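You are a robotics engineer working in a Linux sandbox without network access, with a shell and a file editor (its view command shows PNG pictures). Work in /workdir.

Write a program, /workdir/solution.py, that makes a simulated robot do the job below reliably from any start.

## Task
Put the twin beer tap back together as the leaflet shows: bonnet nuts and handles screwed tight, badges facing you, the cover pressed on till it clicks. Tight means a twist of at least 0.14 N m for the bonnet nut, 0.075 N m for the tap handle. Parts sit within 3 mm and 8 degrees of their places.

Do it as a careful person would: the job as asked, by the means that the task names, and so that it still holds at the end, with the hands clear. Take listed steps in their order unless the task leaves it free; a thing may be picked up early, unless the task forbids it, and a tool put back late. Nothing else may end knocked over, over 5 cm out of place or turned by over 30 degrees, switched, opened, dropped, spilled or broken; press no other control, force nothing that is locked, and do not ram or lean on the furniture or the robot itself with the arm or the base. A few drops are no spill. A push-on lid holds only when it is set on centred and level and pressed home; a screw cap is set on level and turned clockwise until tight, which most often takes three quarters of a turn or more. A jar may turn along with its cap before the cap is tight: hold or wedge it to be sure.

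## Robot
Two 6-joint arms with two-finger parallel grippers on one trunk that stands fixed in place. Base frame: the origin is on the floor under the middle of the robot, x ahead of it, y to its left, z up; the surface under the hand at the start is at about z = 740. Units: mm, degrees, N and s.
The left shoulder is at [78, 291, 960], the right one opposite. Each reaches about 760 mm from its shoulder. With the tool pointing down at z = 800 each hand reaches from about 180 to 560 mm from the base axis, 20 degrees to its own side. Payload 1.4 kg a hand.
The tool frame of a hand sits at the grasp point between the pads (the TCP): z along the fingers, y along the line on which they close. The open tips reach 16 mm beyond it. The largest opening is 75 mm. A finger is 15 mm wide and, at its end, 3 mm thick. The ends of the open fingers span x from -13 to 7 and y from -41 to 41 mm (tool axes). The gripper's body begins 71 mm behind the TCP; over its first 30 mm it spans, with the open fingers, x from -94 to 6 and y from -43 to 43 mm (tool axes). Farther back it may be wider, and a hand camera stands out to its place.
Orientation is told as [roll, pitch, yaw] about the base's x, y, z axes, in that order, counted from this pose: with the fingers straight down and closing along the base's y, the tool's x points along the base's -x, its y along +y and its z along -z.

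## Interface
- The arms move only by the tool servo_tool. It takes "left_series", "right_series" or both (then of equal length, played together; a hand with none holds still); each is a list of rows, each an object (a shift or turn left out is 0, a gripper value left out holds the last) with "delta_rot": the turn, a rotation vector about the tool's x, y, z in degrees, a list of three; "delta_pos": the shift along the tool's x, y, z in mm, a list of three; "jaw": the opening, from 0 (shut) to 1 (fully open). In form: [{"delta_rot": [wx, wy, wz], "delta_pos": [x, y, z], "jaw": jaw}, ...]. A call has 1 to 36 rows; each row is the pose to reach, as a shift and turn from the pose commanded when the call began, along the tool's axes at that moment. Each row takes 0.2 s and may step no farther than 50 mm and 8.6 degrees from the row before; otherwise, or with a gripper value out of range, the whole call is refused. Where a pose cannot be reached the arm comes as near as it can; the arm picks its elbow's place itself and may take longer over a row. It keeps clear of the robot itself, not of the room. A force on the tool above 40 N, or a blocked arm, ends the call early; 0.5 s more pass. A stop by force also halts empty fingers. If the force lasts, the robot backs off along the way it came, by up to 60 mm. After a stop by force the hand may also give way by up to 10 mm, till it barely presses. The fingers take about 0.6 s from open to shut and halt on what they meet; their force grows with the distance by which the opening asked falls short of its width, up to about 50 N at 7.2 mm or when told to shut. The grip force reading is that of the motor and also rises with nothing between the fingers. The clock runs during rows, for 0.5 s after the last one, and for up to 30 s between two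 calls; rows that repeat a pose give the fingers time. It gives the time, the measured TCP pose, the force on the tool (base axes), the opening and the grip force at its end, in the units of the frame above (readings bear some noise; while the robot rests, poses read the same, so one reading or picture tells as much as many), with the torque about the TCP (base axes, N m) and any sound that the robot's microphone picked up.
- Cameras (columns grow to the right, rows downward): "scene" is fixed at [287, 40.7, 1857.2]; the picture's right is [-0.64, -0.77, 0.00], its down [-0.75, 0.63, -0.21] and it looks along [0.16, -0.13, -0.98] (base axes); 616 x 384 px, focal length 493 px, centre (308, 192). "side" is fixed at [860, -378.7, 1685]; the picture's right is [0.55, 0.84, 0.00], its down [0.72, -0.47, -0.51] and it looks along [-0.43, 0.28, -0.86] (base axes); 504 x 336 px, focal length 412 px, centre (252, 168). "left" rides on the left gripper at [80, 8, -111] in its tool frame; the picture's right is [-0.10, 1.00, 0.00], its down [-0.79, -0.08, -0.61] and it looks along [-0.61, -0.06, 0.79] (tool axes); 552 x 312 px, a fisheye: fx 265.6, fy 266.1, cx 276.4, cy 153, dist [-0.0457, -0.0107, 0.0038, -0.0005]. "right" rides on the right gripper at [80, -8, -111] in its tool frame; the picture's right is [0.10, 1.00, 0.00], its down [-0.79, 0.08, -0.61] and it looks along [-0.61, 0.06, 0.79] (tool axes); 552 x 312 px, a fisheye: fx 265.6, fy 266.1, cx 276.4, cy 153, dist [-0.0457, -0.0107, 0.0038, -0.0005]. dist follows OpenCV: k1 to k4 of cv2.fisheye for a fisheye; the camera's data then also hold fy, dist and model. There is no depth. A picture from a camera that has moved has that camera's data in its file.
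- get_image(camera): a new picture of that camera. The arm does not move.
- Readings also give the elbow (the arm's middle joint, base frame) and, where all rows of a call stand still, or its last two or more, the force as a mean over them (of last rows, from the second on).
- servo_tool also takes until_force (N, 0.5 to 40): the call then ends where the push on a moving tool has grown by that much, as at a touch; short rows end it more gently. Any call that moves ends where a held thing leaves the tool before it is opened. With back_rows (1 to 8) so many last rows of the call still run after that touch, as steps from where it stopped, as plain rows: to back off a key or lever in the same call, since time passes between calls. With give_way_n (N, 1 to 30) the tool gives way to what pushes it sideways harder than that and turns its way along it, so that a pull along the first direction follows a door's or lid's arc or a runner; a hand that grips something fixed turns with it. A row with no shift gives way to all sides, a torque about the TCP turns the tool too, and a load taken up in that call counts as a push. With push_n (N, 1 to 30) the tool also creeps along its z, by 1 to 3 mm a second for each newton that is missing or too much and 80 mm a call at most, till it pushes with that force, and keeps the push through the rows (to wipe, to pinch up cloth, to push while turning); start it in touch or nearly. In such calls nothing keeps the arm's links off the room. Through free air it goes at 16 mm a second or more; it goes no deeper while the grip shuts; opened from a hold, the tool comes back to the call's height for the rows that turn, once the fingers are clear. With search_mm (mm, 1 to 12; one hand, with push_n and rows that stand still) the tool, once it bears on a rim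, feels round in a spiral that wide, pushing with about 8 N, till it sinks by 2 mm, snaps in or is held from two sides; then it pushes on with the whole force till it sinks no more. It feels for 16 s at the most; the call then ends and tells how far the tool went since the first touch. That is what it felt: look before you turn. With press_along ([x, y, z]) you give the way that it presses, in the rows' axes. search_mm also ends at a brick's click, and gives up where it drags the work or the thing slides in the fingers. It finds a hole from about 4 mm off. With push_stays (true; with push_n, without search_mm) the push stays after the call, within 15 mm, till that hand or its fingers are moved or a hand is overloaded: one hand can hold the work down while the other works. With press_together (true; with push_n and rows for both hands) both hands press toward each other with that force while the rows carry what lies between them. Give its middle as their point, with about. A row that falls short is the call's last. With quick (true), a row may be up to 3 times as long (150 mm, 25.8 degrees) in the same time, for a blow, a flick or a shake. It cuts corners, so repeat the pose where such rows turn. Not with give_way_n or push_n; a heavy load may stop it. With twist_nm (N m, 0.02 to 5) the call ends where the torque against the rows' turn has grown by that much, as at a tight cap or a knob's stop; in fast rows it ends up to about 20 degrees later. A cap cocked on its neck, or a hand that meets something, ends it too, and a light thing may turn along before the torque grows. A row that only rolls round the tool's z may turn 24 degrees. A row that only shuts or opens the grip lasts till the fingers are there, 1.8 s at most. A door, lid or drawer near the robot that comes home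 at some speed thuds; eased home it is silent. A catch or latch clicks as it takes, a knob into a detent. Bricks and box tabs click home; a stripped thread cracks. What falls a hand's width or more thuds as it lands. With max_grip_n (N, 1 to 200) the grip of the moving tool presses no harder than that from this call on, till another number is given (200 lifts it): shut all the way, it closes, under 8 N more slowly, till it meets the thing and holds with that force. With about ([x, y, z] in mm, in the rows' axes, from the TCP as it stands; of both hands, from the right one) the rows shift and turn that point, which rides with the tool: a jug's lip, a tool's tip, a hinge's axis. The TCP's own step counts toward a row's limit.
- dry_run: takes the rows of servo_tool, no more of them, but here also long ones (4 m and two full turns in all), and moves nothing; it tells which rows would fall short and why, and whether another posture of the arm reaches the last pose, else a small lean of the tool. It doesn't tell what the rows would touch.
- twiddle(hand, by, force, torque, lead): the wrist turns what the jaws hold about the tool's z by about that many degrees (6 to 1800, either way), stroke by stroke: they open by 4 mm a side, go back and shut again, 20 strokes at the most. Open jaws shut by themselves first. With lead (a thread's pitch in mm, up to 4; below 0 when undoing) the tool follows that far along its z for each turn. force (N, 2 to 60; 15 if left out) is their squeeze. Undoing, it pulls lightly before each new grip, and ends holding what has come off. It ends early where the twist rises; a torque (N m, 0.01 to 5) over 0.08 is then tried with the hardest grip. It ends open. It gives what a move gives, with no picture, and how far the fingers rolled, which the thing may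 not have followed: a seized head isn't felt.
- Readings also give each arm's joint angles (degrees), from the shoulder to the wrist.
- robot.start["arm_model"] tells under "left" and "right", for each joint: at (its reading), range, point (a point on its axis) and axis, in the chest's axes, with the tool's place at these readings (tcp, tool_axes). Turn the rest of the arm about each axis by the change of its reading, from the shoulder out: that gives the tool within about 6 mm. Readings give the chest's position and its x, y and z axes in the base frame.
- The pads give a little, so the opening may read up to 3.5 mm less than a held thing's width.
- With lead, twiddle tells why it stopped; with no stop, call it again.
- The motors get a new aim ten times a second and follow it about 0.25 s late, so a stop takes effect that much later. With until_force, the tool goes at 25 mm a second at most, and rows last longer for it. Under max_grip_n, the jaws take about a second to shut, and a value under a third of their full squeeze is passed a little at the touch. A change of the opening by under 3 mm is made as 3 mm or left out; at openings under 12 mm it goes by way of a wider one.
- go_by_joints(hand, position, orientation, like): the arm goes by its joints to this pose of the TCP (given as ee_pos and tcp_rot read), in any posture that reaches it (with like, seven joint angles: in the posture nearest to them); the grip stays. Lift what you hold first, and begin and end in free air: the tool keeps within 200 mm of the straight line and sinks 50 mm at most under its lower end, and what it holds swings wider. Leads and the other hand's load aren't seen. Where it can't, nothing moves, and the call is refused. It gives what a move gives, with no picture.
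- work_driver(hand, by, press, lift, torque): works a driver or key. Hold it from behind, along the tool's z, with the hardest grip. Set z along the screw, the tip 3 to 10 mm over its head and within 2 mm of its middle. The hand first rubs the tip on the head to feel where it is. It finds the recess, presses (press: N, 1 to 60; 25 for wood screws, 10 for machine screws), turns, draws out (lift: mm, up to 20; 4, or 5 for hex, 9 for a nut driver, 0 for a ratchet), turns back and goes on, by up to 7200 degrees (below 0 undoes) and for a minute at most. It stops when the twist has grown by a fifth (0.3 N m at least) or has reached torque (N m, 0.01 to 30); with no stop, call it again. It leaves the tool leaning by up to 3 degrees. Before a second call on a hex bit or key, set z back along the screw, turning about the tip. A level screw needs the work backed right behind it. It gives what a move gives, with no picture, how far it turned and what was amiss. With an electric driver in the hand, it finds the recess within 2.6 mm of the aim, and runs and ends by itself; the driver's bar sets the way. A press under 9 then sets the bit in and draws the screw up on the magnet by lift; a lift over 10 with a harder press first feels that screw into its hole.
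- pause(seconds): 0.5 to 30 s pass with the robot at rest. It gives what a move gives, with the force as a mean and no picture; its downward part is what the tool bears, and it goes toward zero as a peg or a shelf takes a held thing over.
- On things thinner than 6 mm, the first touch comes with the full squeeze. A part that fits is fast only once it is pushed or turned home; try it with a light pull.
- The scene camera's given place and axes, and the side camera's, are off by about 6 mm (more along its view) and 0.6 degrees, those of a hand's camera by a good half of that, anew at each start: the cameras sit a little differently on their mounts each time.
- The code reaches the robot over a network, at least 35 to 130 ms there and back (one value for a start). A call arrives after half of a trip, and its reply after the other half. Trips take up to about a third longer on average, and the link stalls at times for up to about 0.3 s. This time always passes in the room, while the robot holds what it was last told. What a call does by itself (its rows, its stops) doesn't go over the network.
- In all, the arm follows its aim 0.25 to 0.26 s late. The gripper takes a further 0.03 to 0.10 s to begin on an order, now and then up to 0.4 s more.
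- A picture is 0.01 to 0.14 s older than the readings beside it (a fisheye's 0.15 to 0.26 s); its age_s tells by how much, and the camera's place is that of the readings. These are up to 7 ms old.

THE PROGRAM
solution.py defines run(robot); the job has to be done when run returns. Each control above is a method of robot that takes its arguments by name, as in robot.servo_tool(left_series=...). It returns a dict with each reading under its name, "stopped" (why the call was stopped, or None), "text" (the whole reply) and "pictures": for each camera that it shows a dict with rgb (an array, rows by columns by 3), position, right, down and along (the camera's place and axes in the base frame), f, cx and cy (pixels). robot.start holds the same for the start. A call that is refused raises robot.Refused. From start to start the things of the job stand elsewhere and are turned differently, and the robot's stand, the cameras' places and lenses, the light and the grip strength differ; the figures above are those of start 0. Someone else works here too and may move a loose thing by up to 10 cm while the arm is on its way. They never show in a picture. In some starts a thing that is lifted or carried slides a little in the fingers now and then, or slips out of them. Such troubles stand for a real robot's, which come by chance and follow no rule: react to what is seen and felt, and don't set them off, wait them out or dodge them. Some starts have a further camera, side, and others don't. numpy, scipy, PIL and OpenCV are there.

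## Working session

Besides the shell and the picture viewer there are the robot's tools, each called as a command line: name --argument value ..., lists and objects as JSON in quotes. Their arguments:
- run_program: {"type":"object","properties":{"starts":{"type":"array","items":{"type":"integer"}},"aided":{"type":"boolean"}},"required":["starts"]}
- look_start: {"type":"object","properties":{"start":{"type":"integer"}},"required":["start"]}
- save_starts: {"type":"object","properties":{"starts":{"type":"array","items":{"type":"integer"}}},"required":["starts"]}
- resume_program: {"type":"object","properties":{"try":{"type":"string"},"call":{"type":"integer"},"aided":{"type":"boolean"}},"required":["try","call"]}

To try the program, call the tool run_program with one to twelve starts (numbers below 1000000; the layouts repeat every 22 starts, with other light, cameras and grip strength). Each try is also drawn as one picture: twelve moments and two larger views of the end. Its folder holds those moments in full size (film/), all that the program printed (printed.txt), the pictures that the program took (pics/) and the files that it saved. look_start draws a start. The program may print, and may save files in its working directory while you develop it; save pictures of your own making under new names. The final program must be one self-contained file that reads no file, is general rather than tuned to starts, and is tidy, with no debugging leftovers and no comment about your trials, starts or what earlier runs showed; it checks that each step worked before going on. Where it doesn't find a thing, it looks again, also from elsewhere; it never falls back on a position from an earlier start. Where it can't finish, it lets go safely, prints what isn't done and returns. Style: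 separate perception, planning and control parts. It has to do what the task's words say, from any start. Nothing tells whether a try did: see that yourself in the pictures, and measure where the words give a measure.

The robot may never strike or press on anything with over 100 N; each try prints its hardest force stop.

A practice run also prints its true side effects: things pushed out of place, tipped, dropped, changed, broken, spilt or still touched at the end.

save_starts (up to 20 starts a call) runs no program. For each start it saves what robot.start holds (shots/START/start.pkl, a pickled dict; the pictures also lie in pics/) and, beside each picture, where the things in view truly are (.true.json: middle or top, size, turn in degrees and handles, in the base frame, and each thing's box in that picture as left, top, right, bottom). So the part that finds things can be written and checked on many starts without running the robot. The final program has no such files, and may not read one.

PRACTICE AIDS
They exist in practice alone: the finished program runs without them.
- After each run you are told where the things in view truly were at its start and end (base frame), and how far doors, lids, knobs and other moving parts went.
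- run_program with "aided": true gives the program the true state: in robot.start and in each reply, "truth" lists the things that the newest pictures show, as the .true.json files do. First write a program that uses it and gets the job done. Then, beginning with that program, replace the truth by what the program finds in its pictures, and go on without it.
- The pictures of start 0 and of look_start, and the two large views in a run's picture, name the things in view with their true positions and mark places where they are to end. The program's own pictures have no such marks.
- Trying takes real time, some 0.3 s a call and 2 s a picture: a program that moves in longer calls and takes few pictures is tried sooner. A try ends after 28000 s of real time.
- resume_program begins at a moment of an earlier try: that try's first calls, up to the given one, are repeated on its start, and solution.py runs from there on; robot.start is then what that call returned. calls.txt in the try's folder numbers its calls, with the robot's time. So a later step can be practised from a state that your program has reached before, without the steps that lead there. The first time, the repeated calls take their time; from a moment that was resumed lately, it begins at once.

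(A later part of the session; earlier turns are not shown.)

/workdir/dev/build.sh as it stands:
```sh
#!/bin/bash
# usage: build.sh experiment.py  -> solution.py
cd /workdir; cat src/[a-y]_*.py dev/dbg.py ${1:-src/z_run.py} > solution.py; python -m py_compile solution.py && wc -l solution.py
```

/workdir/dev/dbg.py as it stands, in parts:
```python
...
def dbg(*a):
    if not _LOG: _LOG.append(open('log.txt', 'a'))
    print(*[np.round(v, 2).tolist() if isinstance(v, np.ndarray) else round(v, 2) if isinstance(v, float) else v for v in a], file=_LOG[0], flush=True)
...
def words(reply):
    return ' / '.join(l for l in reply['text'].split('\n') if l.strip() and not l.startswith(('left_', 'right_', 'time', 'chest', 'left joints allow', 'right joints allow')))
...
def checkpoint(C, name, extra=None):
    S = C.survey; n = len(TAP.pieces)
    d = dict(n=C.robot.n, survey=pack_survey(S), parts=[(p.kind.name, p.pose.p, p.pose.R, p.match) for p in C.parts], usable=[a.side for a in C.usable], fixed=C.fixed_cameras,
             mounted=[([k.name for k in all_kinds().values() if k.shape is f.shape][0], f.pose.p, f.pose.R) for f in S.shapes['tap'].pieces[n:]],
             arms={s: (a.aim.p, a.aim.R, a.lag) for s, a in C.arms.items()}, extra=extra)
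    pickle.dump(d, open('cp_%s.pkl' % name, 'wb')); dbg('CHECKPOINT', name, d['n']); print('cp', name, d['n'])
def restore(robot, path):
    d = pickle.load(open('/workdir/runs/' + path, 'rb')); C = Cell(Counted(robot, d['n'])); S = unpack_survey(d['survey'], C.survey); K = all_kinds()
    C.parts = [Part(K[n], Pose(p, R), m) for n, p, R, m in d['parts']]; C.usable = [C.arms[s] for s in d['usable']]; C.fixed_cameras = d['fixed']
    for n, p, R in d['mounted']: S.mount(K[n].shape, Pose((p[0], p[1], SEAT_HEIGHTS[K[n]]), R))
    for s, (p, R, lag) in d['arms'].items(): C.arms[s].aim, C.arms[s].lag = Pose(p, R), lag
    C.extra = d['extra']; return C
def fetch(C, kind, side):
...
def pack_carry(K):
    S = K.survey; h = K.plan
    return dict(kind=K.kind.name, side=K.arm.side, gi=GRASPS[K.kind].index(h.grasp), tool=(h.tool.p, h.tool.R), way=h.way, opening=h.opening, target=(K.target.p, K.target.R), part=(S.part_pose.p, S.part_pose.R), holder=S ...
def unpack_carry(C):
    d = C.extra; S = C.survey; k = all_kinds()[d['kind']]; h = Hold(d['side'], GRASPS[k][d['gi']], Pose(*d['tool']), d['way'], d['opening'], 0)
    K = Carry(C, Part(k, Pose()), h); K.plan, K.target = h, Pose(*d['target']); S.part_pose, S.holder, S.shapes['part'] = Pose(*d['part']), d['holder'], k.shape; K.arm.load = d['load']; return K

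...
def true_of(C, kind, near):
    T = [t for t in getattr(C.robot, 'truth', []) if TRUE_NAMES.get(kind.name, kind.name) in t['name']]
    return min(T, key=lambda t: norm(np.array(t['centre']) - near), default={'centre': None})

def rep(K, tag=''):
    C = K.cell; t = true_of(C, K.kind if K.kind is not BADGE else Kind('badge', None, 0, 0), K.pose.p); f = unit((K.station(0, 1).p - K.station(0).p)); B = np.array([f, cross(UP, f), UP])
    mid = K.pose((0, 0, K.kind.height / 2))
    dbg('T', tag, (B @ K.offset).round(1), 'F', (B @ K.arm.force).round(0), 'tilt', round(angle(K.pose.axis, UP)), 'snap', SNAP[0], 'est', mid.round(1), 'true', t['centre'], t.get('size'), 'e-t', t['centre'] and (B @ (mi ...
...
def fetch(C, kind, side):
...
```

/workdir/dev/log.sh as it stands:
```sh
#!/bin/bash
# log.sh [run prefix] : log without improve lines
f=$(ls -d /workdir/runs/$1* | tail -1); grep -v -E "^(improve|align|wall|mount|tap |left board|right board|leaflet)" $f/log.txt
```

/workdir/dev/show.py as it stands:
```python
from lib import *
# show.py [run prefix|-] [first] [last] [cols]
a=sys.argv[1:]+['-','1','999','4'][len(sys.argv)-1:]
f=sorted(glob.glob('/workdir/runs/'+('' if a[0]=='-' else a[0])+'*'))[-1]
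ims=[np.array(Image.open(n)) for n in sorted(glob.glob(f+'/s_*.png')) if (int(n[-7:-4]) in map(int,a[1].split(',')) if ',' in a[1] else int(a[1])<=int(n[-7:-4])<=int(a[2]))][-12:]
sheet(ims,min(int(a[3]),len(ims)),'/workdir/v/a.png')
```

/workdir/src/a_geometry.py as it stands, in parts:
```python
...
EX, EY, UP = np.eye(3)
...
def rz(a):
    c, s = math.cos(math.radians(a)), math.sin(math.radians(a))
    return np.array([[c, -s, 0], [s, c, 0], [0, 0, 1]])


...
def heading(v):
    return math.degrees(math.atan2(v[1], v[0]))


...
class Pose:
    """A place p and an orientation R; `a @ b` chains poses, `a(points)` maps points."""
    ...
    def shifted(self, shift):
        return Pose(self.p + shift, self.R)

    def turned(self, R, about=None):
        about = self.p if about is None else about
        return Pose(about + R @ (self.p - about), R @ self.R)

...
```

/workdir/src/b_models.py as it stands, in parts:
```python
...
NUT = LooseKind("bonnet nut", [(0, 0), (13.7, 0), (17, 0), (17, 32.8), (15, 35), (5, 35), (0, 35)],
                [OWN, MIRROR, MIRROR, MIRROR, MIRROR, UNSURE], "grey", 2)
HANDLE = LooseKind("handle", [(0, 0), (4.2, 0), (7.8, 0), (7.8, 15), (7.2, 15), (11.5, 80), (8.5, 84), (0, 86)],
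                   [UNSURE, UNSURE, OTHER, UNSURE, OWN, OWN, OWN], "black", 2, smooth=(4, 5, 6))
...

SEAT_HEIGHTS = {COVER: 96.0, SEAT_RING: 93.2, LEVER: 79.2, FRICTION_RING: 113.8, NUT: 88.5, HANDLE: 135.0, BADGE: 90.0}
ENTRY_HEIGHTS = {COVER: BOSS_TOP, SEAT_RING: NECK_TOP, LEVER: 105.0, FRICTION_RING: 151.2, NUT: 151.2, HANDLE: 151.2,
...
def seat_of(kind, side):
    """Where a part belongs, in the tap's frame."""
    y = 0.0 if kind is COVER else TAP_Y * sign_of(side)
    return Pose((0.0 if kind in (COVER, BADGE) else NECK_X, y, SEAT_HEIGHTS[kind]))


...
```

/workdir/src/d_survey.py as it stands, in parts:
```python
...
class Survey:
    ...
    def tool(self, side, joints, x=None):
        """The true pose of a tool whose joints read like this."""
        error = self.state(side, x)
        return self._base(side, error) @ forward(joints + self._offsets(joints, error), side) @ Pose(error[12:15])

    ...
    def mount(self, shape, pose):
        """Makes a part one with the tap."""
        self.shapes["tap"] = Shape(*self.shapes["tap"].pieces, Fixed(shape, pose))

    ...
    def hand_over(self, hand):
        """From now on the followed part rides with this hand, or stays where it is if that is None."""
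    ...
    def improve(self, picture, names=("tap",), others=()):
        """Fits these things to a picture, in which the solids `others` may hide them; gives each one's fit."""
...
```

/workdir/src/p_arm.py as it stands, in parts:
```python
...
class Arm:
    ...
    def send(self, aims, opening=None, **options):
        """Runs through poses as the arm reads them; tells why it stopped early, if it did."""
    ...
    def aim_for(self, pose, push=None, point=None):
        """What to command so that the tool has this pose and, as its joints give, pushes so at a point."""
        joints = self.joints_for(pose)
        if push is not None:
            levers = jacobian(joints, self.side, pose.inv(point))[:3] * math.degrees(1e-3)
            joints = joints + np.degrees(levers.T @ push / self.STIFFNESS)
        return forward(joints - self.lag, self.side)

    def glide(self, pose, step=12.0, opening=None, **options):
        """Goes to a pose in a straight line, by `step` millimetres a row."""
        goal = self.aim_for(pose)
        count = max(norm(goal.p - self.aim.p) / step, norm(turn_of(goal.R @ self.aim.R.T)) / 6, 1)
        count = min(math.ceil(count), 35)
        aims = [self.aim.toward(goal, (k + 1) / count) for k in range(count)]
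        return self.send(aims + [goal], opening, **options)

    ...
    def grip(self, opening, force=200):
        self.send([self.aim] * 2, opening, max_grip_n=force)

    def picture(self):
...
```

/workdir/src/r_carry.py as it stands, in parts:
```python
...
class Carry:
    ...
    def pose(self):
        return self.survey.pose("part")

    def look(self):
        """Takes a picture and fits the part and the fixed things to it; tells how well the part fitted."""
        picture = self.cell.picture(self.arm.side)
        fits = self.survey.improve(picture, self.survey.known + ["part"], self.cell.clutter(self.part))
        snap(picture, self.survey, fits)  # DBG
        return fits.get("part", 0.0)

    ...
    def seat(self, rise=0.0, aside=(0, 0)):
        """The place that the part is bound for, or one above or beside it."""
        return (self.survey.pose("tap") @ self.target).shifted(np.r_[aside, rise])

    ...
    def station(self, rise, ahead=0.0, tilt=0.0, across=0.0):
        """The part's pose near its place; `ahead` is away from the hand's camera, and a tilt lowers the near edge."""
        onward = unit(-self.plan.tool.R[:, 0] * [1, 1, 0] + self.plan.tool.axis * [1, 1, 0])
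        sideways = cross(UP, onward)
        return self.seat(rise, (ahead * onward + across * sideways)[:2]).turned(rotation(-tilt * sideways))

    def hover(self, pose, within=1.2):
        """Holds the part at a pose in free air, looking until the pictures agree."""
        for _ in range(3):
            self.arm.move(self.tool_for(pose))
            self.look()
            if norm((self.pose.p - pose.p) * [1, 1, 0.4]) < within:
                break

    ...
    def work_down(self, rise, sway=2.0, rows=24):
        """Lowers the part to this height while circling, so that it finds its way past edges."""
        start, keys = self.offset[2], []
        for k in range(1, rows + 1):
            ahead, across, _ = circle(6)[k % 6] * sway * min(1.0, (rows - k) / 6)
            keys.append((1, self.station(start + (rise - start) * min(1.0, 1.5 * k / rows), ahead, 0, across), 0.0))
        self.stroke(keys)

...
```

View /workdir/start0/pics/000_scene.png

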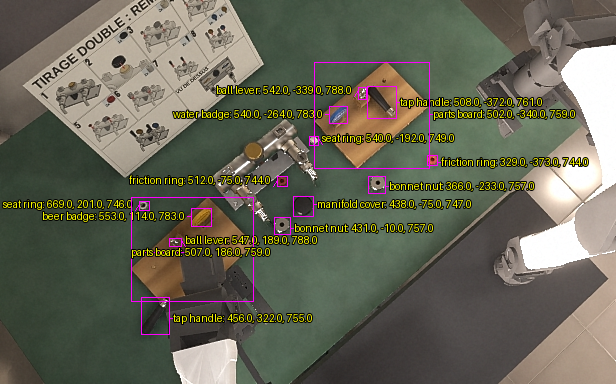

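```bash
cd /workdir && dev/log.sh 040 | cut -c1-330 | head -60; ls runs/040_start3 shots/3; cat shots/3/pics/*scene*.true.json 2>/dev/null | head -c 3000
```

```text
  send l 3 to [449.2, 67.1, 872.6] err [-11.0, 6.2, -6.9] [1.8, 3.2, -0.5] F [-6.2, 4.6, -1.5] T [0.0, -0.03, -0.04] w 33.0 51.3  stops so far: 1, the hardest at 47 N
  send l 2 to [450.7, 66.4, 870.9] err [-11.0, 6.7, -7.5] [1.7, 3.1, -0.5] F [-5.9, 2.5, -1.4] T [-0.02, -0.04, -0.01] w 33.0 51.4  stops so far: 1, the hardest at 47 N
  send l 2 to [450.9, 64.5, 870.9] err [-11.6, 5.6, -7.3] [1.8, 3.4, -0.5] F [-7.3, 4.8, -2.2] T [-0.05, 0.0, 0.01] w 33.0 51.3  stops so far: 1, the hardest at 47 N
snap 1 {'tap': 0.6292327958325186, 'left board': 0.5253586925031484, 'right board': 0.5760404943658461, 'part': 0.6613287946497286}
  send l 2 to [451.6, 64.8, 870.7] err [-11.6, 5.8, -7.4] [2.0, 3.6, -0.2] F [-5.6, 3.3, -0.7] T [-0.05, 0.03, -0.04] w 33.0 51.4  stops so far: 1, the hardest at 47 N
snap 2 {'tap': 0.6272184013766511, 'left board': 0.5579007781220107, 'right board': 0.5863470233166674, 'part': 0.6621111771241599}
  send l 2 to [451.7, 65.3, 869.6] err [-11.8, 6.2, -8.5] [2.0, 3.7, -0.1] F [-1.2, 0.7, -1.1] T [0.0, 0.03, -0.01] w 33.0 51.5  stops so far: 1, the hardest at 47 N
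snap 3 {'tap': 0.6222410046785114, 'left board': 0.577991960325938, 'right board': 0.5962118128463136, 'part': 0.6765153621976103}
T hover [-0.9, -1.0, 11.9] F [-1.0, 0.0, -1.0] tilt 0 snap 3 est [454.4, 62.3, 857.9] true [455.0, 60.0, 859.0] [34.0, 34.0, 35.0] e-t [-1.6, 1.7, -1.1] size 0.008
  send l 24 to [452.9, 64.4, 863.9] err [-11.0, 5.6, -6.7] [1.6, 3.5, -0.2] F [-0.2, 0.7, 3.0] T [-0.02, -0.11, 0.04] w 33.0 51.2  stops so far: 1, the hardest at 47 N
snap 4 {'tap': 0.6190921354020146, 'left board': 0.5560090220405597, 'right board': 0.586732972534584, 'part': 0.630535234995943}
T 5 [1.1, 0.0, 7.0] F [-1.0, 1.0, 3.0] tilt 0 snap 4 est [456.6, 62.2, 853.0] true [457.0, 60.0, 854.0] [34.0, 34.0, 35.0] e-t [-1.5, 1.7, -1.0] size 0.008
  send l 24 to [452.8, 64.1, 863.2] err [-11.1, 5.5, -3.2] [1.5, 3.2, -0.1] F [-4.9, 3.1, 7.0] T [-0.07, -0.23, 0.03] w 33.0 51.3  stops so far: 1, the hardest at 47 N
snap 5 {'tap': 0.6133280195536617, 'left board': 0.5232365890096435, 'right board': 0.5990110345621658, 'part': 0.6363688599222908}
T 1 [1.2, -0.0, 6.9] F [-6.0, 0.0, 7.0] tilt 1 snap 5 est [456.6, 62.2, 852.9] true [457.0, 60.0, 854.0] [34.0, 34.0, 35.0] e-t [-1.5, 1.7, -1.1] size 0.008
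CHECKPOINT m 273
  send l 9 to [455.1, 65.6, 865.1] err [-10.9, 5.3, -5.8] [1.7, 3.3, 0.4] F [4.0, -2.6, 6.0] T [-0.05, -0.01, 0.05] w 33.4 12.3 {'max_grip_n': 12} stops so far: 1, the hardest at 47 N
snap 6 {'tap': 0.6215165366678975, 'right board': 0.6961143280742612, 'part': 0.6147063194007634}
T 0 [0.4, -1.0, 6.4] F [4.0, -2.6, 6.0] T [-0.05, -0.01, 0.05] w 33.4 true [457.0, 60.0, 853.0] {'yaw': 12.0, 'tilt': 0, 'foot_top_z': [836.0, 871.0]}
  send l 13 to [451.1, 62.5, 861.3] err [-12.6, 5.9, -9.7] [1.8, 3.8, -0.8] F [2.8, -2.5, 1.1] T [-0.06, -0.01, 0.0] w 44.4 0.0  stops so far: 1, the hardest at 47 N
  send l 15 to [454.7, 67.4, 859.5] err [-12.3, 5.8, -8.4] [1.5, 3.8, 0.4] F [6.2, -3.5, 1.6] T [0.06, 0.04, 0.07] w 33.0 13.6 {'max_grip_n': 12} stops so far: 1, the hardest at 47 N
snap 7 {'tap': 0.608481513249771, 'right board': 0.6570154264307261, 'part': 0.6198437829292541}
T 1 [0.8, -2.4, 4.8] F [6.2, -3.5, 1.6] T [0.06, 0.04, 0.07] w 33.0 true [457.0, 60.0, 853.0] {'yaw': -59.0, 'tilt': 0, 'foot_top_z': [836.0, 871.0]}
  send l 13 to [450.5, 64.6, 859.0] err [-12.3, 6.7, -8.9] [1.8, 3.7, -0.7] F [-4.7, 2.8, -0.2] T [-0.05, -0.03, -0.04] w 44.0 0.1  stops so far: 1, the hardest at 47 N
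  send l 15 to [456.0, 66.9, 856.1] err [-14.0, 3.5, -9.7] [0.9, 4.2, 0.3] F [-5.9, 1.9, 0.1] T [-0.17, 0.05, 0.07] w 33.7 14.8 {'max_grip_n': 12} stops so far: 1, the hardest at 47 N
snap 8 {'tap': 0.5779155074714847, 'right board': 0.6865725274023693, 'part': 0.4841833434488428}
T 2 [0.7, -5.0, 2.4] F [-5.9, 1.9, 0.1] T [-0.17, 0.05, 0.07] w 33.7 true [457.0, 60.0, 853.0] {'yaw': -130.0, 'tilt': 0, 'foot_top_z': [835.0, 870.0]}
  send l 13 to [447.9, 66.1, 855.9] err [-14.0, 4.4, -9.4] [1.4, 4.0, -0.8] F [-2.0, 0.3, -1.7] T [-0.08, 0.0, -0.05] w 43.8 0.4  stops so far: 1, the hardest at 47 N
  send l 15 to [455.5, 67.8, 853.7] err [-18.0, 0.9, -9.1] [0.2, 4.9, 0.4] F [0.6, -2.9, 1.0] T [-0.09, 0.09, 0.07] w 33.2 14.3 {'max_grip_n': 12} stops so far: 1, the hardest at 47 N
snap 9 {'tap': 0.5158762684706641, 'right board': 0.6353036485166613, 'part': 0.28774548920814025}
T 3 [-7.2, -7.4, 0.7] F [0.6, -2.9, 1.0] T [-0.09, 0.09, 0.07] w 33.2 true [457.0, 60.0, 853.0] {'yaw': 162.0, 'tilt': 0, 'foot_top_z': [835.0, 870.0]}
  send l 13 to [442.9, 65.9, 854.0] err [-16.3, 0.4, -8.1] [0.4, 4.2, -0.7] F [-1.5, -1.2, -1.2] T [-0.07, 0.01, -0.08] w 44.4 0.5  stops so far: 1, the hardest at 47 N
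  send l 15 to [454.7, 68.6, 852.3] err [-21.4, 3.8, -9.0] [0.9, 5.6, 0.6] F [-5.3, -0.7, 1.5] T [-0.08, 0.03, 0.07] w 33.7 13.7 {'max_grip_n': 12} stops so far: 1, the hardest at 47 N
snap 10 {'tap': 0.4921742150326528, 'right board': 0.6808678694488924, 'part': 0.23226239838910734}
T 4 [-10.7, -3.8, -0.7] F [-5.3, -0.7, 1.5] T [-0.08, 0.03, 0.07] w 33.7 true [457.0, 60.0, 852.0] {'yaw': 107.0, 'tilt': 0, 'foot_top_z': [835.0, 870.0]}
  send l 13 to [447.3, 66.5, 852.5] err [-14.4, -0.9, -7.9] [0.2, 4.2, -1.1] F [-6.0, 0.6, -1.0] T [-0.11, 0.03, -0.12] w 44.0 1.0  stops so far: 1, the hardest at 47 N
  send l 15 to [456.2, 62.7, 850.9] err [-18.6, 5.8, -9.3] [1.5, 5.2, 0.6] F [-3.5, 1.1, 1.2] T [-0.11, 0.12, 0.06] w 33.4 15.1 {'max_grip_n': 12} stops so far: 1, the hardest at 47 N
snap 11 {'tap': 0.506060757365212, 'right board': 0.6851170413667341, 'part': 0.2670553911851587}
T 5 [-7.9, -0.5, -2.3] F [-3.5, 1.1, 1.2] T [-0.11, 0.12, 0.06] w 33.4 true [457.0, 60.0, 852.0] {'yaw': 75.0, 'tilt': 0, 'foot_top_z': [835.0, 870.0]}
  send l 13 to [455.0, 67.9, 849.2] err [-14.2, 3.2, -10.3] [1.2, 3.8, -0.8] F [4.5, -3.9, -0.2] T [-0.06, 0.04, -0.05] w 44.4 0.4  stops so far: 1, the hardest at 47 N
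  send l 15 to [459.5, 55.6, 846.4] err [-14.5, 4.3, -10.7] [1.3, 4.1, 0.3] F [-0.9, -0.4, 0.0] T [-0.06, 0.09, 0.07] w 32.8 13.2 {'max_grip_n': 12} stops so far: 1, the hardest at 47 N
snap 12 {'tap': 0.5164904202347571, 'right board': 0.6667388897107863, 'part': 0.311295063841752}
T 6 [-3.5, -2.5, -5.6] F [-0.9, -0.4, 0.0] T [-0.06, 0.09, 0.07] w 32.8 true [457.0, 60.0, 852.0] {'yaw': 14.0, 'tilt': 0, 'foot_top_z': [834.0, 869.0]}
  send l 13 to [461.9, 68.6, 849.0] err [-12.6, 5.8, -7.8] [1.9, 3.6, -0.6] F [1.6, -1.6, -0.3] T [-0.05, 0.02, -0.03] w 43.8 0.2  stops so far: 1, the hardest at 47 N
  send l 15 to [460.7, 53.8, 847.2] err [-16.1, 4.8, -10.1] [1.2, 4.7, 0.6] F [5.0, -3.0, 3.3] T [0.0, 0.08, 0.05] w 32.6 14.1 {'max_grip_n': 12} stops so far: 1, the hardest at 47 N
snap 13 {'tap': 0.5114704865174411, 'right board': 0.6721676941388024, 'part': 0.26000533553161753}
T 7 [-5.5, -3.2, -7.2] F [5.0, -3.0, 3.3] T [0.0, 0.08, 0.05] w 32.6 true [457.0, 60.0, 852.0] {'yaw': -53.0, 'tilt': 0, 'foot_top_z': [834.0, 869.0]}
  send l 13 to [463.1, 69.2, 848.3] err [-14.3, 3.7, -8.1] [1.3, 3.8, -0.8] F [-6.6, 2.7, -1.1] T [-0.05, 0.05, -0.06] w 43.6 0.6  stops so far: 1, the hardest at 47 N
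  send l 15 to [463.4, 48.0, 846.9] err [-15.2, 1.7, -10.1] [0.5, 4.3, 0.3] F [-6.0, 1.1, 0.4] T [-0.04, -0.07, 0.12] w 29.7 13.7 {'max_grip_n': 12} stops so far: 1, the hardest at 47 N
snap 14 {'tap': 0.5037906373814677, 'right board': 0.6818337447703453, 'part': 0.23400146616000653}
T 8 [-4.6, -6.7, -9.3] F [-6.0, 1.1, 0.4] T [-0.04, -0.07, 0.12] w 29.7 true [457.0, 60.0, 851.0] {'yaw': -114.0, 'tilt': 0, 'foot_top_z': [834.0, 869.0]}
  send l 13 to [467.6, 71.3, 848.1] err [-12.8, 4.2, -8.2] [1.5, 3.7, -0.6] F [-6.6, 2.9, 0.0] T [0.02, 0.0, 0.0] w 44.0 0.7  stops so far: 1, the hardest at 47 N
  send l 15 to [480.5, 41.0, 850.8] err [-3.7, -2.6, -6.9] [-0.4, 1.4, -0.4] F [0.4, -1.0, -0.9] T [0.02, 0.0, 0.03] w 0.0 27.8 {'max_grip_n': 12} stops so far: 1, the hardest at 47 N
snap 15 {'tap': 0.4711247541758379, 'right board': 0.6371697674728994, 'part': 0.39869497349093097}
T 9 [10.1, -11.1, -8.4] F [0.4, -1.0, -0.9] T [0.02, 0.0, 0.03] w 0.0 true [457.0, 60.0, 852.0] {'yaw': -84.0, 'tilt': 0, 'foot_top_z': [834.0, 869.0]}
  send l 13 to [470.5, 72.9, 848.6] err [-12.7, 0.5, -7.6] [0.2, 3.4, -0.8] F [-4.5, 1.0, -0.2] T [-0.06, 0.05, -0.05] w 43.8 0.9  stops so far: 1, the hardest at 47 N
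  send l 15 to [486.0, 48.3, 851.5] err [-1.4, -6.5, -6.4] [-1.3, 0.8, -0.7] F [6.2, -5.0, -0.2] T [0.02, 0.05, 0.03] w 0.0 39.2 {'max_grip_n': 12} stops so far: 1, the hardest at 47 N
snap 16 {'tap': 0.47164652945477337, 'right board': 0.6181555705187406, 'part': 0.3204235359237482}
T 10 [12.3, -15.9, -7.1] F [6.2, -5.0, -0.2] T [0.02, 0.05, 0.03] w 0.0 true [457.0, 60.0, 852.0] {'yaw': -67.0, 'tilt': 0, 'foot_top_z': [834.0, 869.0]}
  send l 13 to [475.5, 78.0, 851.1] err [2.8, 0.1, -5.0] [-0.0, -0.4, 0.2] F [-0.2, 0.6, 2.9] T [-0.06, 0.03, 0.07] w 44.2 0.9  stops so far: 1, the hardest at 47 N
runs/040_start3:
calls.txt
cp_m.pkl
film
film.png
log.txt
pics
printed.txt
s_001.png
s_002.png
s_003.png
s_004.png
s_005.png
s_006.png
s_007.png
s_008.png
s_009.png
s_010.png
s_011.png
s_012.png
s_013.png
s_014.png
s_015.png
s_016.png
s_017.png
s_018.png
s_019.png
solution.py

shots/3:
pics
start.pkl
{"time_s": 0.0, "things": [{"name": "seat ring", "centre": [608.0, 162.0, 746.0], "size": [18.0, 18.0, 12.0], "yaw": 105.0, "tilt": 0, "foot_top_z": [740.0, 752.0], "box": [303, 103, 311, 113]}, {"name": "ball lever", "centre": [498.0, 267.0, 788.0], "size": [18.0, 18.0, 72.0], "yaw": -91.0, "tilt": 0, "foot_top_z": [752.0, 824.0], "box": [232, 108, 241, 122]}, {"name": "friction ring", "centre": [347.0, 169.0, 744.0], "size": [21.0, 21.0, 9.0], "yaw": 82.0, "tilt": 0, "foot_top_z": [740.0, 749.0], "box": [232, 201, 242, 211]}, {"name": "beer badge", "centre": [496.0, 192.0, 783.0], "size": [50.0, 8.0, 67.0], "yaw": -91.0, "tilt": 0, "foot_top_z": [750.0, 817.0], "box": [255, 125, 277, 143]}, {"name": "seat ring", "centre": [327.0, 22.0, 746.0], "size": [18.0, 18.0, 12.0], "yaw": 138.0, "tilt": 0, "foot_top_z": [740.0, 752.0], "box": [287, 247, 297, 257]}, {"name": "ball lever", "centre":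 [417.0, -335.0, 788.0], "size": [18.0, 18.0, 72.0], "yaw": -115.0, "tilt": 0, "foot_top_z": [752.0, 824.0], "box": [472, 303, 486, 313]}, {"name": "friction ring", "centre": [586.0, -77.0, 744.0], "size": [21.0, 21.0, 9.0], "yaw": 100.0, "tilt": 0, "foot_top_z": [740.0, 749.0], "box": [393, 167, 403, 177]}, {"name": "water badge", "centre": [450.0, -267.0, 783.0], "size": [50.0, 8.0, 67.0], "yaw": -115.0, "tilt": 0, "foot_top_z": [750.0, 817.0], "box": [444, 262, 464, 286]}, {"name": "bonnet nut", "centre": [365.0, 105.0, 757.0], "size": [34.0, 34.0, 35.0], "yaw": 31.0, "tilt": 0, "foot_top_z": [740.0, 775.0], "box": [258, 203, 276, 223]}, {"name": "tap handle", "centre": [303.0, 207.0, 751.0], "size": [24.0, 24.0, 86.0], "yaw": -25.0, "tilt": 87, "foot_top_z": [736.0, 765.0], "box": [189, 199, 230, 228]}, {"name": "bonnet nut", "centre": [407.0, -107.0, 757.0], "size": [34.0, 34.0, 35.0], "yaw": -2.0, "tilt": 0, "foot_top_z": [740.0, 775.0]}, {"name": "tap handle", "centre": [301.0, -265.0, 756.0], "size": [24.0, 24.0, 86.0], "yaw": -140.0, "tilt": 98, "foot_top_z": [735.0, 778.0], "box": [402, 333, 435, 349]}, {"name": "manifold cover", "centre": [262.0, -84.0, 747.0], "size": [44.0, 44.0, 14.0], "yaw": -165.0, "tilt": 0, "foot_top_z": [740.0, 754.0], "box": [309, 298, 327, 320]}, {"name": "parts board", "centre": [458.0, 267.0, 759.0], "size": [230.0, 150.0, 38.0], "yaw": -91.0, "tilt": 0, "foot_top_z": [740.0, 778.0], "box": [164, 86, 292, 196]}, {"name": "parts board", "centre": [381.0, -317.0, 759.0], "size": [230.0, 150.0, 38.0], "yaw": -115.0, "tilt": 0, "foot_top_z": [740.0, 778.0], "box": [399, 250, 522, 384]}]}
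```

```bash
cd /workdir && cat > dev/x3.py <<'EOF'
def run(robot):
    C=restore(robot,'040_start3/cp_m.pkl');S=C.survey;K=unpack_carry(C);a=K.arm
    def rep2(tag):
        t=true_of(C,K.kind,K.seat(20).p);dbg('T',tag,'F',a.force,'T',a.torque,'w',a.width,'true',t['centre'],t.get('yaw'),t.get('foot_top_z'),words(a.reply))
    S.hand_over(None)
    g=K.plan.grasp.pose; R=K.plan.tool.R
    def arc(u,v,z,step=7):
        c=K.seat(z).p; T=Pose(c,R@g.R.T)@g
        return [a.aim_for(T.turned(rz(t),c)) for t in np.linspace(u,v,max(2,math.ceil(abs(u-v)/step)+1))]
    now=0;z=6
    for k in range(16):
        st=a.send(arc(now,-45,z),0,max_grip_n=12,twist_nm=0.2);C.picture('left');rep2((k,st))
        if st: break
        a.send(arc(-45,45,z),44);now=45;z-=0.3
        S.improve(C.picture('left'));a.grip(0,12)
    checkpoint(C,'n',pack_carry(K))
    for f in (6,12,20,30,50):
        a.grip(44);a.send(arc(0,20,z));a.grip(0,f)
        for u,v in((20,10),(10,0),(0,-20)):
            a.send(arc(u,v,z,3));C.picture('left');rep2(('f',f,v))
    a.grip(44);a.glide(a.pose.shifted(UP*50))
EOF
dev/build.sh dev/x3.py
```

```text
2018 solution.py
```

resume_program --try "040_start3" --call 273 --aided true

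```text
start 3: the program ran to its end; ended at 613 s after 127 calls; force stops 0; side effects: none; picture: runs/041_start3/film.png
truly, at the start (base frame, mm): seat ring middle [608.0, 162.0, 746.0], turned 105.0 degrees; ball lever middle [498.0, 267.0, 788.0], turned -91.0 degrees; friction ring middle [347.0, 169.0, 744.0], turned 82.0 degrees; beer badge middle [496.0, 192.0, 783.0], turned -91.0 degrees; seat ring middle [327.0, 22.0, 746.0], turned 138.0 degrees; ball lever middle [417.0, -335.0, 788.0], turned -115.0 degrees; friction ring middle [586.0, -77.0, 744.0], turned 100.0 degrees; water badge middle [450.0, -267.0, 783.0], turned -115.0 degrees; bonnet nut middle [365.0, 105.0, 757.0], turned 31.0 degrees; tap handle middle [303.0, 207.0, 751.0], turned -25.0 degrees; bonnet nut middle [407.0, -107.0, 757.0], turned -2.0 degrees; tap handle middle [301.0, -265.0, 756.0], turned -140.0 degrees; manifold cover middle [262.0, -84.0, 747.0], turned -165.0 degrees; parts board middle [458.0, 267.0, 759.0], turned -91.0 degrees; parts board middle [381.0, -317.0, 759.0], turned -115.0 degrees
truly, at the end (base frame, mm): ball lever middle [456.0, 60.0, 855.0], turned -90.0 degrees; beer badge middle [496.0, 191.0, 783.0], turned -91.0 degrees; seat ring middle [327.0, 22.0, 746.0], turned 138.0 degrees; ball lever middle [417.0, -335.0, 788.0], turned -115.0 degrees; friction ring middle [586.0, -77.0, 744.0], turned 100.0 degrees; water badge middle [450.0, -267.0, 783.0], turned -115.0 degrees; bonnet nut middle [457.0, 60.0, 849.0], turned 53.0 degrees; tap handle middle [303.0, 207.0, 751.0], turned -25.0 degrees; bonnet nut middle [407.0, -107.0, 757.0], turned -2.0 degrees; tap handle middle [301.0, -265.0, 756.0], turned -140.0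 degrees; manifold cover middle [532.0, -10.0, 843.0], turned -116.0 degrees; parts board middle [458.0, 267.0, 759.0], turned -91.0 degrees; parts board middle [381.0, -317.0, 759.0], turned -115.0 degrees; leaflet middle [797.0, -82.0, 873.0], turned -88.0 degrees
cp n 353
```

```bash
cd /workdir && dev/log.sh 041 | grep -E "^T|CHECK" | cut -c1-250; tail -5 runs/041_start3/calls.txt | cut -c1-200
```

```text
T (0, None) F [-7.6, 4.3, 0.3] T [0.03, -0.26, 0.09] w 33.4 true [457.0, 60.0, 853.0] 7.0 [836.0, 871.0] stops so far: 1, the hardest at 47 N
T (1, None) F [3.1, -1.7, -0.3] T [-0.03, -0.02, 0.08] w 33.4 true [457.0, 60.0, 853.0] -81.0 [836.0, 871.0] stops so far: 1, the hardest at 47 N
T (2, None) F [-8.8, 4.4, -0.4] T [-0.03, -0.07, 0.04] w 33.4 true [457.0, 60.0, 853.0] -170.0 [835.0, 870.0] stops so far: 1, the hardest at 47 N
T (3, None) F [-1.3, -1.0, -0.2] T [-0.01, -0.24, 0.11] w 33.4 true [457.0, 60.0, 852.0] 101.0 [835.0, 870.0] stops so far: 1, the hardest at 47 N
T (4, None) F [-6.2, 3.1, 0.5] T [-0.01, -0.15, 0.07] w 33.7 true [457.0, 60.0, 852.0] 12.0 [834.0, 869.0] stops so far: 1, the hardest at 47 N
T (5, None) F [-7.1, 3.1, 0.4] T [0.02, -0.15, 0.08] w 33.7 true [457.0, 60.0, 852.0] -77.0 [834.0, 869.0] stops so far: 1, the hardest at 47 N
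T (6, None) F [-2.6, 0.8, 0.1] T [-0.03, 0.0, 0.09] w 33.9 true [457.0, 60.0, 851.0] -166.0 [834.0, 869.0] stops so far: 1, the hardest at 47 N
T (7, None) F [-3.3, 0.8, -0.4] T [0.08, -0.03, 0.12] w 33.9 true [457.0, 60.0, 851.0] 105.0 [833.0, 868.0] stops so far: 1, the hardest at 47 N
T (8, None) F [8.7, -5.5, 0.5] T [0.08, 0.14, 0.12] w 33.9 true [457.0, 60.0, 850.0] 16.0 [833.0, 868.0] stops so far: 1, the hardest at 47 N
T (9, None) F [-4.4, 0.8, 0.1] T [0.13, -0.09, 0.07] w 33.9 true [457.0, 60.0, 850.0] -73.0 [833.0, 868.0] stops so far: 1, the hardest at 47 N
T (10, None) F [6.5, -4.7, 1.2] T [0.1, 0.12, 0.07] w 33.9 true [457.0, 60.0, 850.0] -162.0 [832.0, 867.0] stops so far: 1, the hardest at 47 N
T (11, None) F [-7.9, 4.1, 1.2] T [0.03, -0.16, 0.09] w 33.9 true [457.0, 60.0, 849.0] 109.0 [832.0, 867.0] stops so far: 1, the hardest at 47 N
T (12, None) F [-3.3, 1.0, -0.3] T [0.03, -0.1, 0.1] w 33.4 true [457.0, 60.0, 849.0] 53.0 [832.0, 867.0] stops so far: 1, the hardest at 47 N
T (13, None) F [-6.2, 2.8, 0.4] T [0.09, -0.13, 0.21] w 33.4 true [457.0, 60.0, 849.0] 53.0 [832.0, 867.0] stops so far: 1, the hardest at 47 N
T (14, None) F [7.0, -5.0, 1.8] T [0.05, 0.03, 0.17] w 33.4 true [457.0, 60.0, 849.0] 53.0 [832.0, 867.0] stops so far: 1, the hardest at 47 N
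T (15, None) F [-6.5, 2.7, -0.1] T [-0.01, -0.03, 0.15] w 33.7 true [457.0, 60.0, 849.0] 53.0 [832.0, 867.0] stops so far: 1, the hardest at 47 N
CHECKPOINT n 353
T ('f', 6, 10) F [-8.0, 3.3, -0.5] T [-0.08, 0.0, 0.0] w 33.0 true [457.0, 60.0, 849.0] 54.0 [832.0, 867.0] stops so far: 1, the hardest at 47 N
T ('f', 6, 0) F [4.6, -3.6, 2.9] T [0.02, -0.01, 0.18] w 33.4 true [457.0, 60.0, 849.0] 53.0 [832.0, 867.0] stops so far: 1, the hardest at 47 N
T ('f', 6, -20) F [-0.5, -0.5, 0.3] T [0.1, -0.04, 0.12] w 33.0 true [457.0, 60.0, 849.0] 53.0 [832.0, 867.0] stops so far: 1, the hardest at 47 N
T ('f', 12, 10) F [-2.2, 1.0, -0.5] T [-0.02, 0.02, 0.1] w 33.0 true [457.0, 60.0, 849.0] 53.0 [832.0, 867.0] stops so far: 1, the hardest at 47 N
T ('f', 12, 0) F [-7.5, 4.0, -0.4] T [0.0, -0.05, 0.32] w 33.4 true [457.0, 60.0, 849.0] 53.0 [832.0, 867.0] stops so far: 1, the hardest at 47 N
T ('f', 12, -20) F [5.0, -3.8, 1.0] T [0.05, 0.05, 0.04] w 33.0 true [457.0, 60.0, 849.0] 53.0 [832.0, 867.0] stops so far: 1, the hardest at 47 N
T ('f', 20, 10) F [-5.9, 2.1, -0.8] T [0.13, 0.01, 0.17] w 33.0 true [457.0, 60.0, 849.0] 53.0 [832.0, 867.0] stops so far: 1, the hardest at 47 N
T ('f', 20, 0) F [6.1, -4.4, 1.9] T [0.07, 0.03, 0.41] w 33.2 true [457.0, 60.0, 849.0] 53.0 [832.0, 867.0] stops so far: 1, the hardest at 47 N
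T ('f', 20, -20) F [5.9, -3.2, 2.2] T [0.07, -0.03, 0.12] w 33.0 true [457.0, 60.0, 849.0] 53.0 [832.0, 867.0] stops so far: 1, the hardest at 47 N
T ('f', 30, 10) F [-3.7, 1.0, 0.9] T [0.13, 0.01, 0.22] w 32.8 true [457.0, 60.0, 849.0] 53.0 [832.0, 867.0] stops so far: 1, the hardest at 47 N
T ('f', 30, 0) F [-4.2, 1.5, -0.2] T [0.02, -0.01, 0.59] w 33.0 true [457.0, 60.0, 849.0] 53.0 [832.0, 867.0] stops so far: 1, the hardest at 47 N
T ('f', 30, -20) F [3.0, -2.2, 0.2] T [0.07, -0.07, 0.18] w 32.8 true [457.0, 60.0, 849.0] 53.0 [832.0, 867.0] stops so far: 1, the hardest at 47 N
T ('f', 50, 10) F [-7.6, 2.9, 0.9] T [0.16, -0.03, 0.25] w 32.8 true [457.0, 60.0, 849.0] 53.0 [832.0, 867.0] stops so far: 1, the hardest at 47 N
T ('f', 50, 0) F [4.0, -3.3, 1.9] T [0.15, -0.12, 1.08] w 32.6 true [457.0, 60.0, 849.0] 53.0 [832.0, 867.0] stops so far: 1, the hardest at 47 N
T ('f', 50, -20) F [6.7, -4.4, 0.7] T [0.12, -0.04, 0.19] w 32.6 true [457.0, 60.0, 849.0] 53.0 [832.0, 867.0] stops so far: 1, the hardest at 47 N
396 607.2 s get_image
397 609.4 s servo_tool
398 609.5 s get_image
399 611.2 s servo_tool
400 613.1 s servo_tool
```

```bash
cd /workdir
sed -i 's/NUT: 88.5, HANDLE: 135.0/NUT: 92.0, HANDLE: 135.0/' src/b_models.py
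cat > dev/x3.py <<'EOF'
def run(robot):
    C=restore(robot,'041_start3/cp_n.pkl');S=C.survey;K=unpack_carry(C);a=K.arm
    def rep2(tag):
        t=true_of(C,K.kind,K.seat(20).p);dbg('T',tag,'F',a.force,'T',a.torque,'w',a.width,'true',t['centre'],t.get('yaw'),t.get('foot_top_z'),words(a.reply))
    g=K.plan.grasp.pose; R=K.plan.tool.R
    def arc(u,v,z,step=7):
        c=K.seat(z).p; T=Pose(c,R@g.R.T)@g
        return [a.aim_for(T.turned(rz(t),c)) for t in np.linspace(u,v,max(2,math.ceil(abs(u-v)/step)+1))]
    z=1.5
    for f,step,tw in ((30,7,.25),(30,3,.25),(30,7,.15),(20,7,.15),(20,3,.15),(12,7,.1)):
        a.grip(44);a.send(arc(40,40,z)*2);a.grip(0,f)
        st=a.send(arc(40,-40,z,step),twist_nm=tw);rep2((f,step,tw,st,heading(a.pose.R[:,1])-heading(R[:,1])))
    a.grip(44);a.glide(a.pose.shifted(UP*50));a.load=np.zeros((0,4))
    S.mount(NUT.shape,seat_of(NUT,'left'))
    K=fetch(C,HANDLE,'left');a=K.arm;rep(K,'above')
    checkpoint(C,'o',pack_carry(K))
    K.hover(K.station(20),1.0);rep(K,'hover')
    for r in(13,9,5):
        K.work_down(r);K.look();rep(K,r)
    checkpoint(C,'p',pack_carry(K))
EOF
dev/build.sh dev/x3.py
```

```text
2017 solution.py
```

resume_program --try "041_start3" --call 353 --aided true

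```text
start 3: the program ran to its end; ended at 641 s after 55 calls; force stops 0; side effects: tap handle0 is still touched; picture: runs/042_start3/film.png
truly, at the start (base frame, mm): seat ring middle [608.0, 162.0, 746.0], turned 105.0 degrees; ball lever middle [498.0, 267.0, 788.0], turned -91.0 degrees; friction ring middle [347.0, 169.0, 744.0], turned 82.0 degrees; beer badge middle [496.0, 192.0, 783.0], turned -91.0 degrees; seat ring middle [327.0, 22.0, 746.0], turned 138.0 degrees; ball lever middle [417.0, -335.0, 788.0], turned -115.0 degrees; friction ring middle [586.0, -77.0, 744.0], turned 100.0 degrees; water badge middle [450.0, -267.0, 783.0], turned -115.0 degrees; bonnet nut middle [365.0, 105.0, 757.0], turned 31.0 degrees; tap handle middle [303.0, 207.0, 751.0], turned -25.0 degrees; bonnet nut middle [407.0, -107.0, 757.0], turned -2.0 degrees; tap handle middle [301.0, -265.0, 756.0], turned -140.0 degrees; manifold cover middle [262.0, -84.0, 747.0], turned -165.0 degrees; parts board middle [458.0, 267.0, 759.0], turned -91.0 degrees; parts board middle [381.0, -317.0, 759.0], turned -115.0 degrees
truly, at the end (base frame, mm): ball lever middle [458.0, 60.0, 855.0], turned -90.0 degrees; beer badge middle [496.0, 191.0, 783.0], turned -91.0 degrees; seat ring middle [327.0, 22.0, 746.0], turned 138.0 degrees; ball lever middle [417.0, -335.0, 788.0], turned -115.0 degrees; friction ring middle [586.0, -77.0, 744.0], turned 100.0 degrees; water badge middle [450.0, -267.0, 783.0], turned -115.0 degrees; bonnet nut middle [457.0, 60.0, 849.0], turned 54.0 degrees; tap handle middle [459.0, 60.0, 926.0], turned -141.0 degrees; bonnet nut middle [407.0, -107.0, 757.0], turned -2.0 degrees; tap handle middle [301.0, -265.0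, 756.0], turned -140.0 degrees; manifold cover middle [532.0, -10.0, 843.0], turned -116.0 degrees; parts board middle [458.0, 267.0, 759.0], turned -91.0 degrees; parts board middle [381.0, -317.0, 759.0], turned -115.0 degrees; leaflet middle [797.0, -82.0, 873.0], turned -88.0 degrees
cp o 395
cp p 408
```

```bash
cd /workdir && dev/log.sh 042 | grep -E "^T|CHECK|plan|grip|insp|meas" | cut -c1-280; cd dev; python show.py - 1 99 4
```

```text
  send l 2 to [452.3, 61.9, 857.1] err [-12.4, 5.7, -10.0] [1.6, 3.7, -0.6] F [-0.4, 0.1, -0.7] T [0.03, -0.02, 0.0] w 44.2 0.1 {'max_grip_n': 200} stops so far: 1, the hardest at 47 N
  send l 2 to [453.9, 62.3, 858.8] err [-11.3, 5.9, -8.3] [1.8, 3.6, 0.0] F [-5.8, 3.9, 0.5] T [-0.24, -0.21, -0.06] w 32.6 28.5 {'max_grip_n': 30} stops so far: 1, the hardest at 47 N
  send l 13 to [453.1, 61.6, 858.9] err [-12.6, 1.6, -7.7] [-0.4, 6.6, 76.6] F [4.4, -2.6, 2.8] T [0.08, 0.03, -0.15] w 32.6 29.6 {'twist_nm': 0.25} stops so far: 1, the hardest at 47 N / stopped in row 4 (left hand): the torque grew by the amount asked; the commanded pose is now
T (30, 7, 0.25, 'stopped in row 4 (left hand): the torque grew by the amount asked; the commanded pose is now the measured one', 36.97851664907082) F [4.4, -2.6, 2.8] T [0.08, 0.03, -0.15] w 32.6 true [457.0, 60.0, 849.0] 54.0 [832.0, 867.0] stops so far: 1, the hardest at 47 N /
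  send l 2 to [453.3, 61.8, 858.8] err [0.2, 0.2, -0.1] [0.0, 0.0, 0.0] F [-0.2, 0.9, 0.2] T [-0.03, -0.01, -0.01] w 43.6 0.1 {'max_grip_n': 200} stops so far: 1, the hardest at 47 N
  send l 2 to [453.4, 62.1, 859.0] err [-0.1, -0.2, 0.3] [-0.1, 0.3, -0.2] F [-5.6, 3.5, -0.4] T [-0.18, -0.24, -0.03] w 32.6 30.1 {'max_grip_n': 30} stops so far: 1, the hardest at 47 N
  send l 28 to [453.0, 61.6, 859.0] err [-1.2, -4.6, 0.8] [0.6, 2.6, 78.5] F [-8.0, 5.2, 0.7] T [-0.19, -0.27, -0.12] w 32.6 30.3 {'twist_nm': 0.25} stops so far: 1, the hardest at 47 N / stopped in row 4 (left hand): the torque grew by the amount asked; the commanded pose is now
T (30, 3, 0.25, 'stopped in row 4 (left hand): the torque grew by the amount asked; the commanded pose is now the measured one', 38.54175374687116) F [-8.0, 5.2, 0.7] T [-0.19, -0.27, -0.12] w 32.6 true [457.0, 60.0, 849.0] 54.0 [832.0, 867.0] stops so far: 1, the hardest at 47 N
  send l 2 to [453.1, 61.6, 859.1] err [0.1, 0.0, 0.1] [-0.0, -0.0, 0.2] F [0.5, -0.3, 0.1] T [0.01, -0.02, -0.03] w 43.6 0.1 {'max_grip_n': 200} stops so far: 1, the hardest at 47 N
  send l 2 to [451.7, 61.3, 857.7] err [-1.6, -1.0, -1.0] [-0.1, 0.4, -0.0] F [3.6, -1.8, 1.0] T [-0.04, 0.03, -0.06] w 32.6 29.5 {'max_grip_n': 30} stops so far: 1, the hardest at 47 N
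  send l 13 to [452.4, 61.5, 857.6] err [-1.8, -4.7, -0.7] [0.8, 2.7, 78.1] F [4.5, -1.7, 2.1] T [-0.16, 0.0, -0.16] w 32.6 29.7 {'twist_nm': 0.15} stops so far: 1, the hardest at 47 N / stopped in row 3 (left hand): the torque grew by the amount asked; the commanded pose is now 
T (30, 7, 0.15, 'stopped in row 3 (left hand): the torque grew by the amount asked; the commanded pose is now the measured one', 38.18815439726672) F [4.5, -1.7, 2.1] T [-0.16, 0.0, -0.16] w 32.6 true [457.0, 60.0, 849.0] 55.0 [832.0, 867.0] stops so far: 1, the hardest at 47 N /
  send l 2 to [451.7, 61.2, 857.2] err [-0.7, -0.3, -0.4] [0.1, 0.1, 0.0] F [4.4, -2.3, 0.7] T [0.02, -0.05, -0.1] w 43.6 0.1 {'max_grip_n': 200} stops so far: 1, the hardest at 47 N
  send l 2 to [452.8, 62.4, 858.2] err [-0.6, 0.1, -0.5] [-0.1, 0.4, 0.2] F [-4.7, 2.4, 0.4] T [-0.09, -0.08, -0.03] w 32.6 20.1 {'max_grip_n': 20} stops so far: 1, the hardest at 47 N
  send l 13 to [452.4, 61.5, 857.9] err [-1.8, -4.6, -0.4] [0.7, 2.6, 78.1] F [-2.4, 1.3, -0.5] T [-0.01, -0.08, -0.23] w 32.8 20.5 {'twist_nm': 0.15} stops so far: 1, the hardest at 47 N / stopped in row 3 (left hand): the torque grew by the amount asked; the commanded pose is n
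T (20, 7, 0.15, 'stopped in row 3 (left hand): the torque grew by the amount asked; the commanded pose is now the measured one', 38.11282223587187) F [-2.4, 1.3, -0.5] T [-0.01, -0.08, -0.23] w 32.8 true [457.0, 60.0, 849.0] 54.0 [832.0, 867.0] stops so far: 1, the hardest at 47 
  send l 2 to [452.0, 60.5, 859.2] err [-0.5, -1.0, 1.3] [0.2, 0.1, 0.0] F [-4.2, 2.6, -0.3] T [-0.02, 0.0, -0.02] w 43.6 0.3 {'max_grip_n': 200} stops so far: 1, the hardest at 47 N
  send l 2 to [452.1, 61.8, 858.3] err [-1.3, -0.5, -0.4] [0.1, 0.4, 0.3] F [4.9, -2.5, 1.7] T [0.11, 0.17, -0.05] w 32.8 20.1 {'max_grip_n': 20} stops so far: 1, the hardest at 47 N
  send l 28 to [451.4, 61.1, 858.2] err [-2.8, -5.1, -0.1] [1.1, 2.9, 78.0] F [-4.3, 3.4, 0.1] T [-0.26, -0.08, -0.04] w 32.8 19.9 {'twist_nm': 0.15} stops so far: 1, the hardest at 47 N / stopped in row 4 (left hand): the torque grew by the amount asked; the commanded pose is no
T (20, 3, 0.15, 'stopped in row 4 (left hand): the torque grew by the amount asked; the commanded pose is now the measured one', 38.07057760272192) F [-4.3, 3.4, 0.1] T [-0.26, -0.08, -0.04] w 32.8 true [457.0, 60.0, 849.0] 54.0 [832.0, 867.0] stops so far: 1, the hardest at 47 N
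  send l 2 to [451.5, 61.2, 858.2] err [0.1, 0.1, 0.1] [-0.1, -0.0, 0.1] F [0.3, -0.5, 0.9] T [0.0, 0.0, -0.02] w 43.6 0.0 {'max_grip_n': 200} stops so far: 1, the hardest at 47 N
  send l 2 to [453.6, 62.4, 858.7] err [0.3, 0.1, -0.0] [0.0, 0.2, 0.3] F [0.7, 0.2, -0.7] T [0.01, -0.03, -0.03] w 32.8 15.1 {'max_grip_n': 12} stops so far: 1, the hardest at 47 N
  send l 13 to [452.1, 61.2, 858.7] err [-2.2, -4.9, 0.5] [0.9, 2.8, 77.9] F [-2.0, 1.3, 0.8] T [-0.02, 0.0, -0.1] w 32.8 8.2 {'twist_nm': 0.1} stops so far: 1, the hardest at 47 N / stopped in row 4 (left hand): the torque grew by the amount asked; the commanded pose is now the 
T (12, 7, 0.1, 'stopped in row 4 (left hand): the torque grew by the amount asked; the commanded pose is now the measured one', 37.955021097444934) F [-2.0, 1.3, 0.8] T [-0.02, 0.0, -0.1] w 32.8 true [457.0, 60.0, 849.0] 54.0 [832.0, 867.0] stops so far: 1, the hardest at 47 N / 
  send l 2 to [452.8, 60.8, 859.5] err [0.7, -0.4, 0.8] [-0.1, -0.1, -0.0] F [-4.5, 3.1, -0.4] T [0.0, 0.0, 0.02] w 43.8 0.0 {'max_grip_n': 200} stops so far: 1, the hardest at 47 N
measure handle [(87, 155, 0.88, 0.77), (87, 155, 0.88, 0.77)]
inspect handle [301.48, 209.74, 750.22] 87.12 0.83
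plan 1.77 left 27.12 60.0 30 [0.0, 0.0, 45.0]
  send l 2 to [326.8, 197.4, 760.8] err [-0.2, -1.2, 0.7] [0.3, 0.1, 0.4] F [-2.0, 1.3, 2.7] T [0.02, 0.02, 0.01] w 15.8 50.8 {'max_grip_n': 200} stops so far: 1, the hardest at 47 N
gripped 15.8 16
T above [1.3, 1.3, 28.2] F [2.0, 4.0, 1.0] tilt 1 snap 4 est [456.0, 65.2, 946.2] true [459.0, 64.0, 945.0] [24.0, 24.0, 86.0] e-t [-1.5, 2.9, 1.2] size 0.008
CHECKPOINT o 395
T hover [-0.4, -0.3, 19.4] F [-2.0, -5.0, -1.0] tilt 0 snap 6 est [455.8, 62.4, 937.4] true [458.0, 61.0, 936.0] [24.0, 24.0, 86.0] e-t [-0.8, 2.4, 1.4] size 0.008
T 13 [0.5, -0.7, 18.7] F [1.0, 4.0, -0.0] tilt 1 snap 7 est [455.7, 62.2, 936.7] true [458.0, 60.0, 935.0] [24.0, 24.0, 86.0] e-t [-0.3, 3.2, 1.7] size 0.008
T 9 [0.7, -1.4, 17.4] F [-1.0, -1.0, 3.0] tilt 2 snap 8 est [455.8, 61.5, 935.4] true [458.0, 60.0, 934.0] [24.0, 24.0, 86.0] e-t [-0.7, 2.6, 1.4] size 0.007
T 5 [0.8, -0.9, 9.9] F [2.0, 6.0, -0.0] tilt 1 snap 9 est [456.2, 62.2, 927.8] true [459.0, 60.0, 926.0] [24.0, 24.0, 86.0] e-t [-0.7, 3.5, 1.8] size 0.007
CHECKPOINT p 408
```

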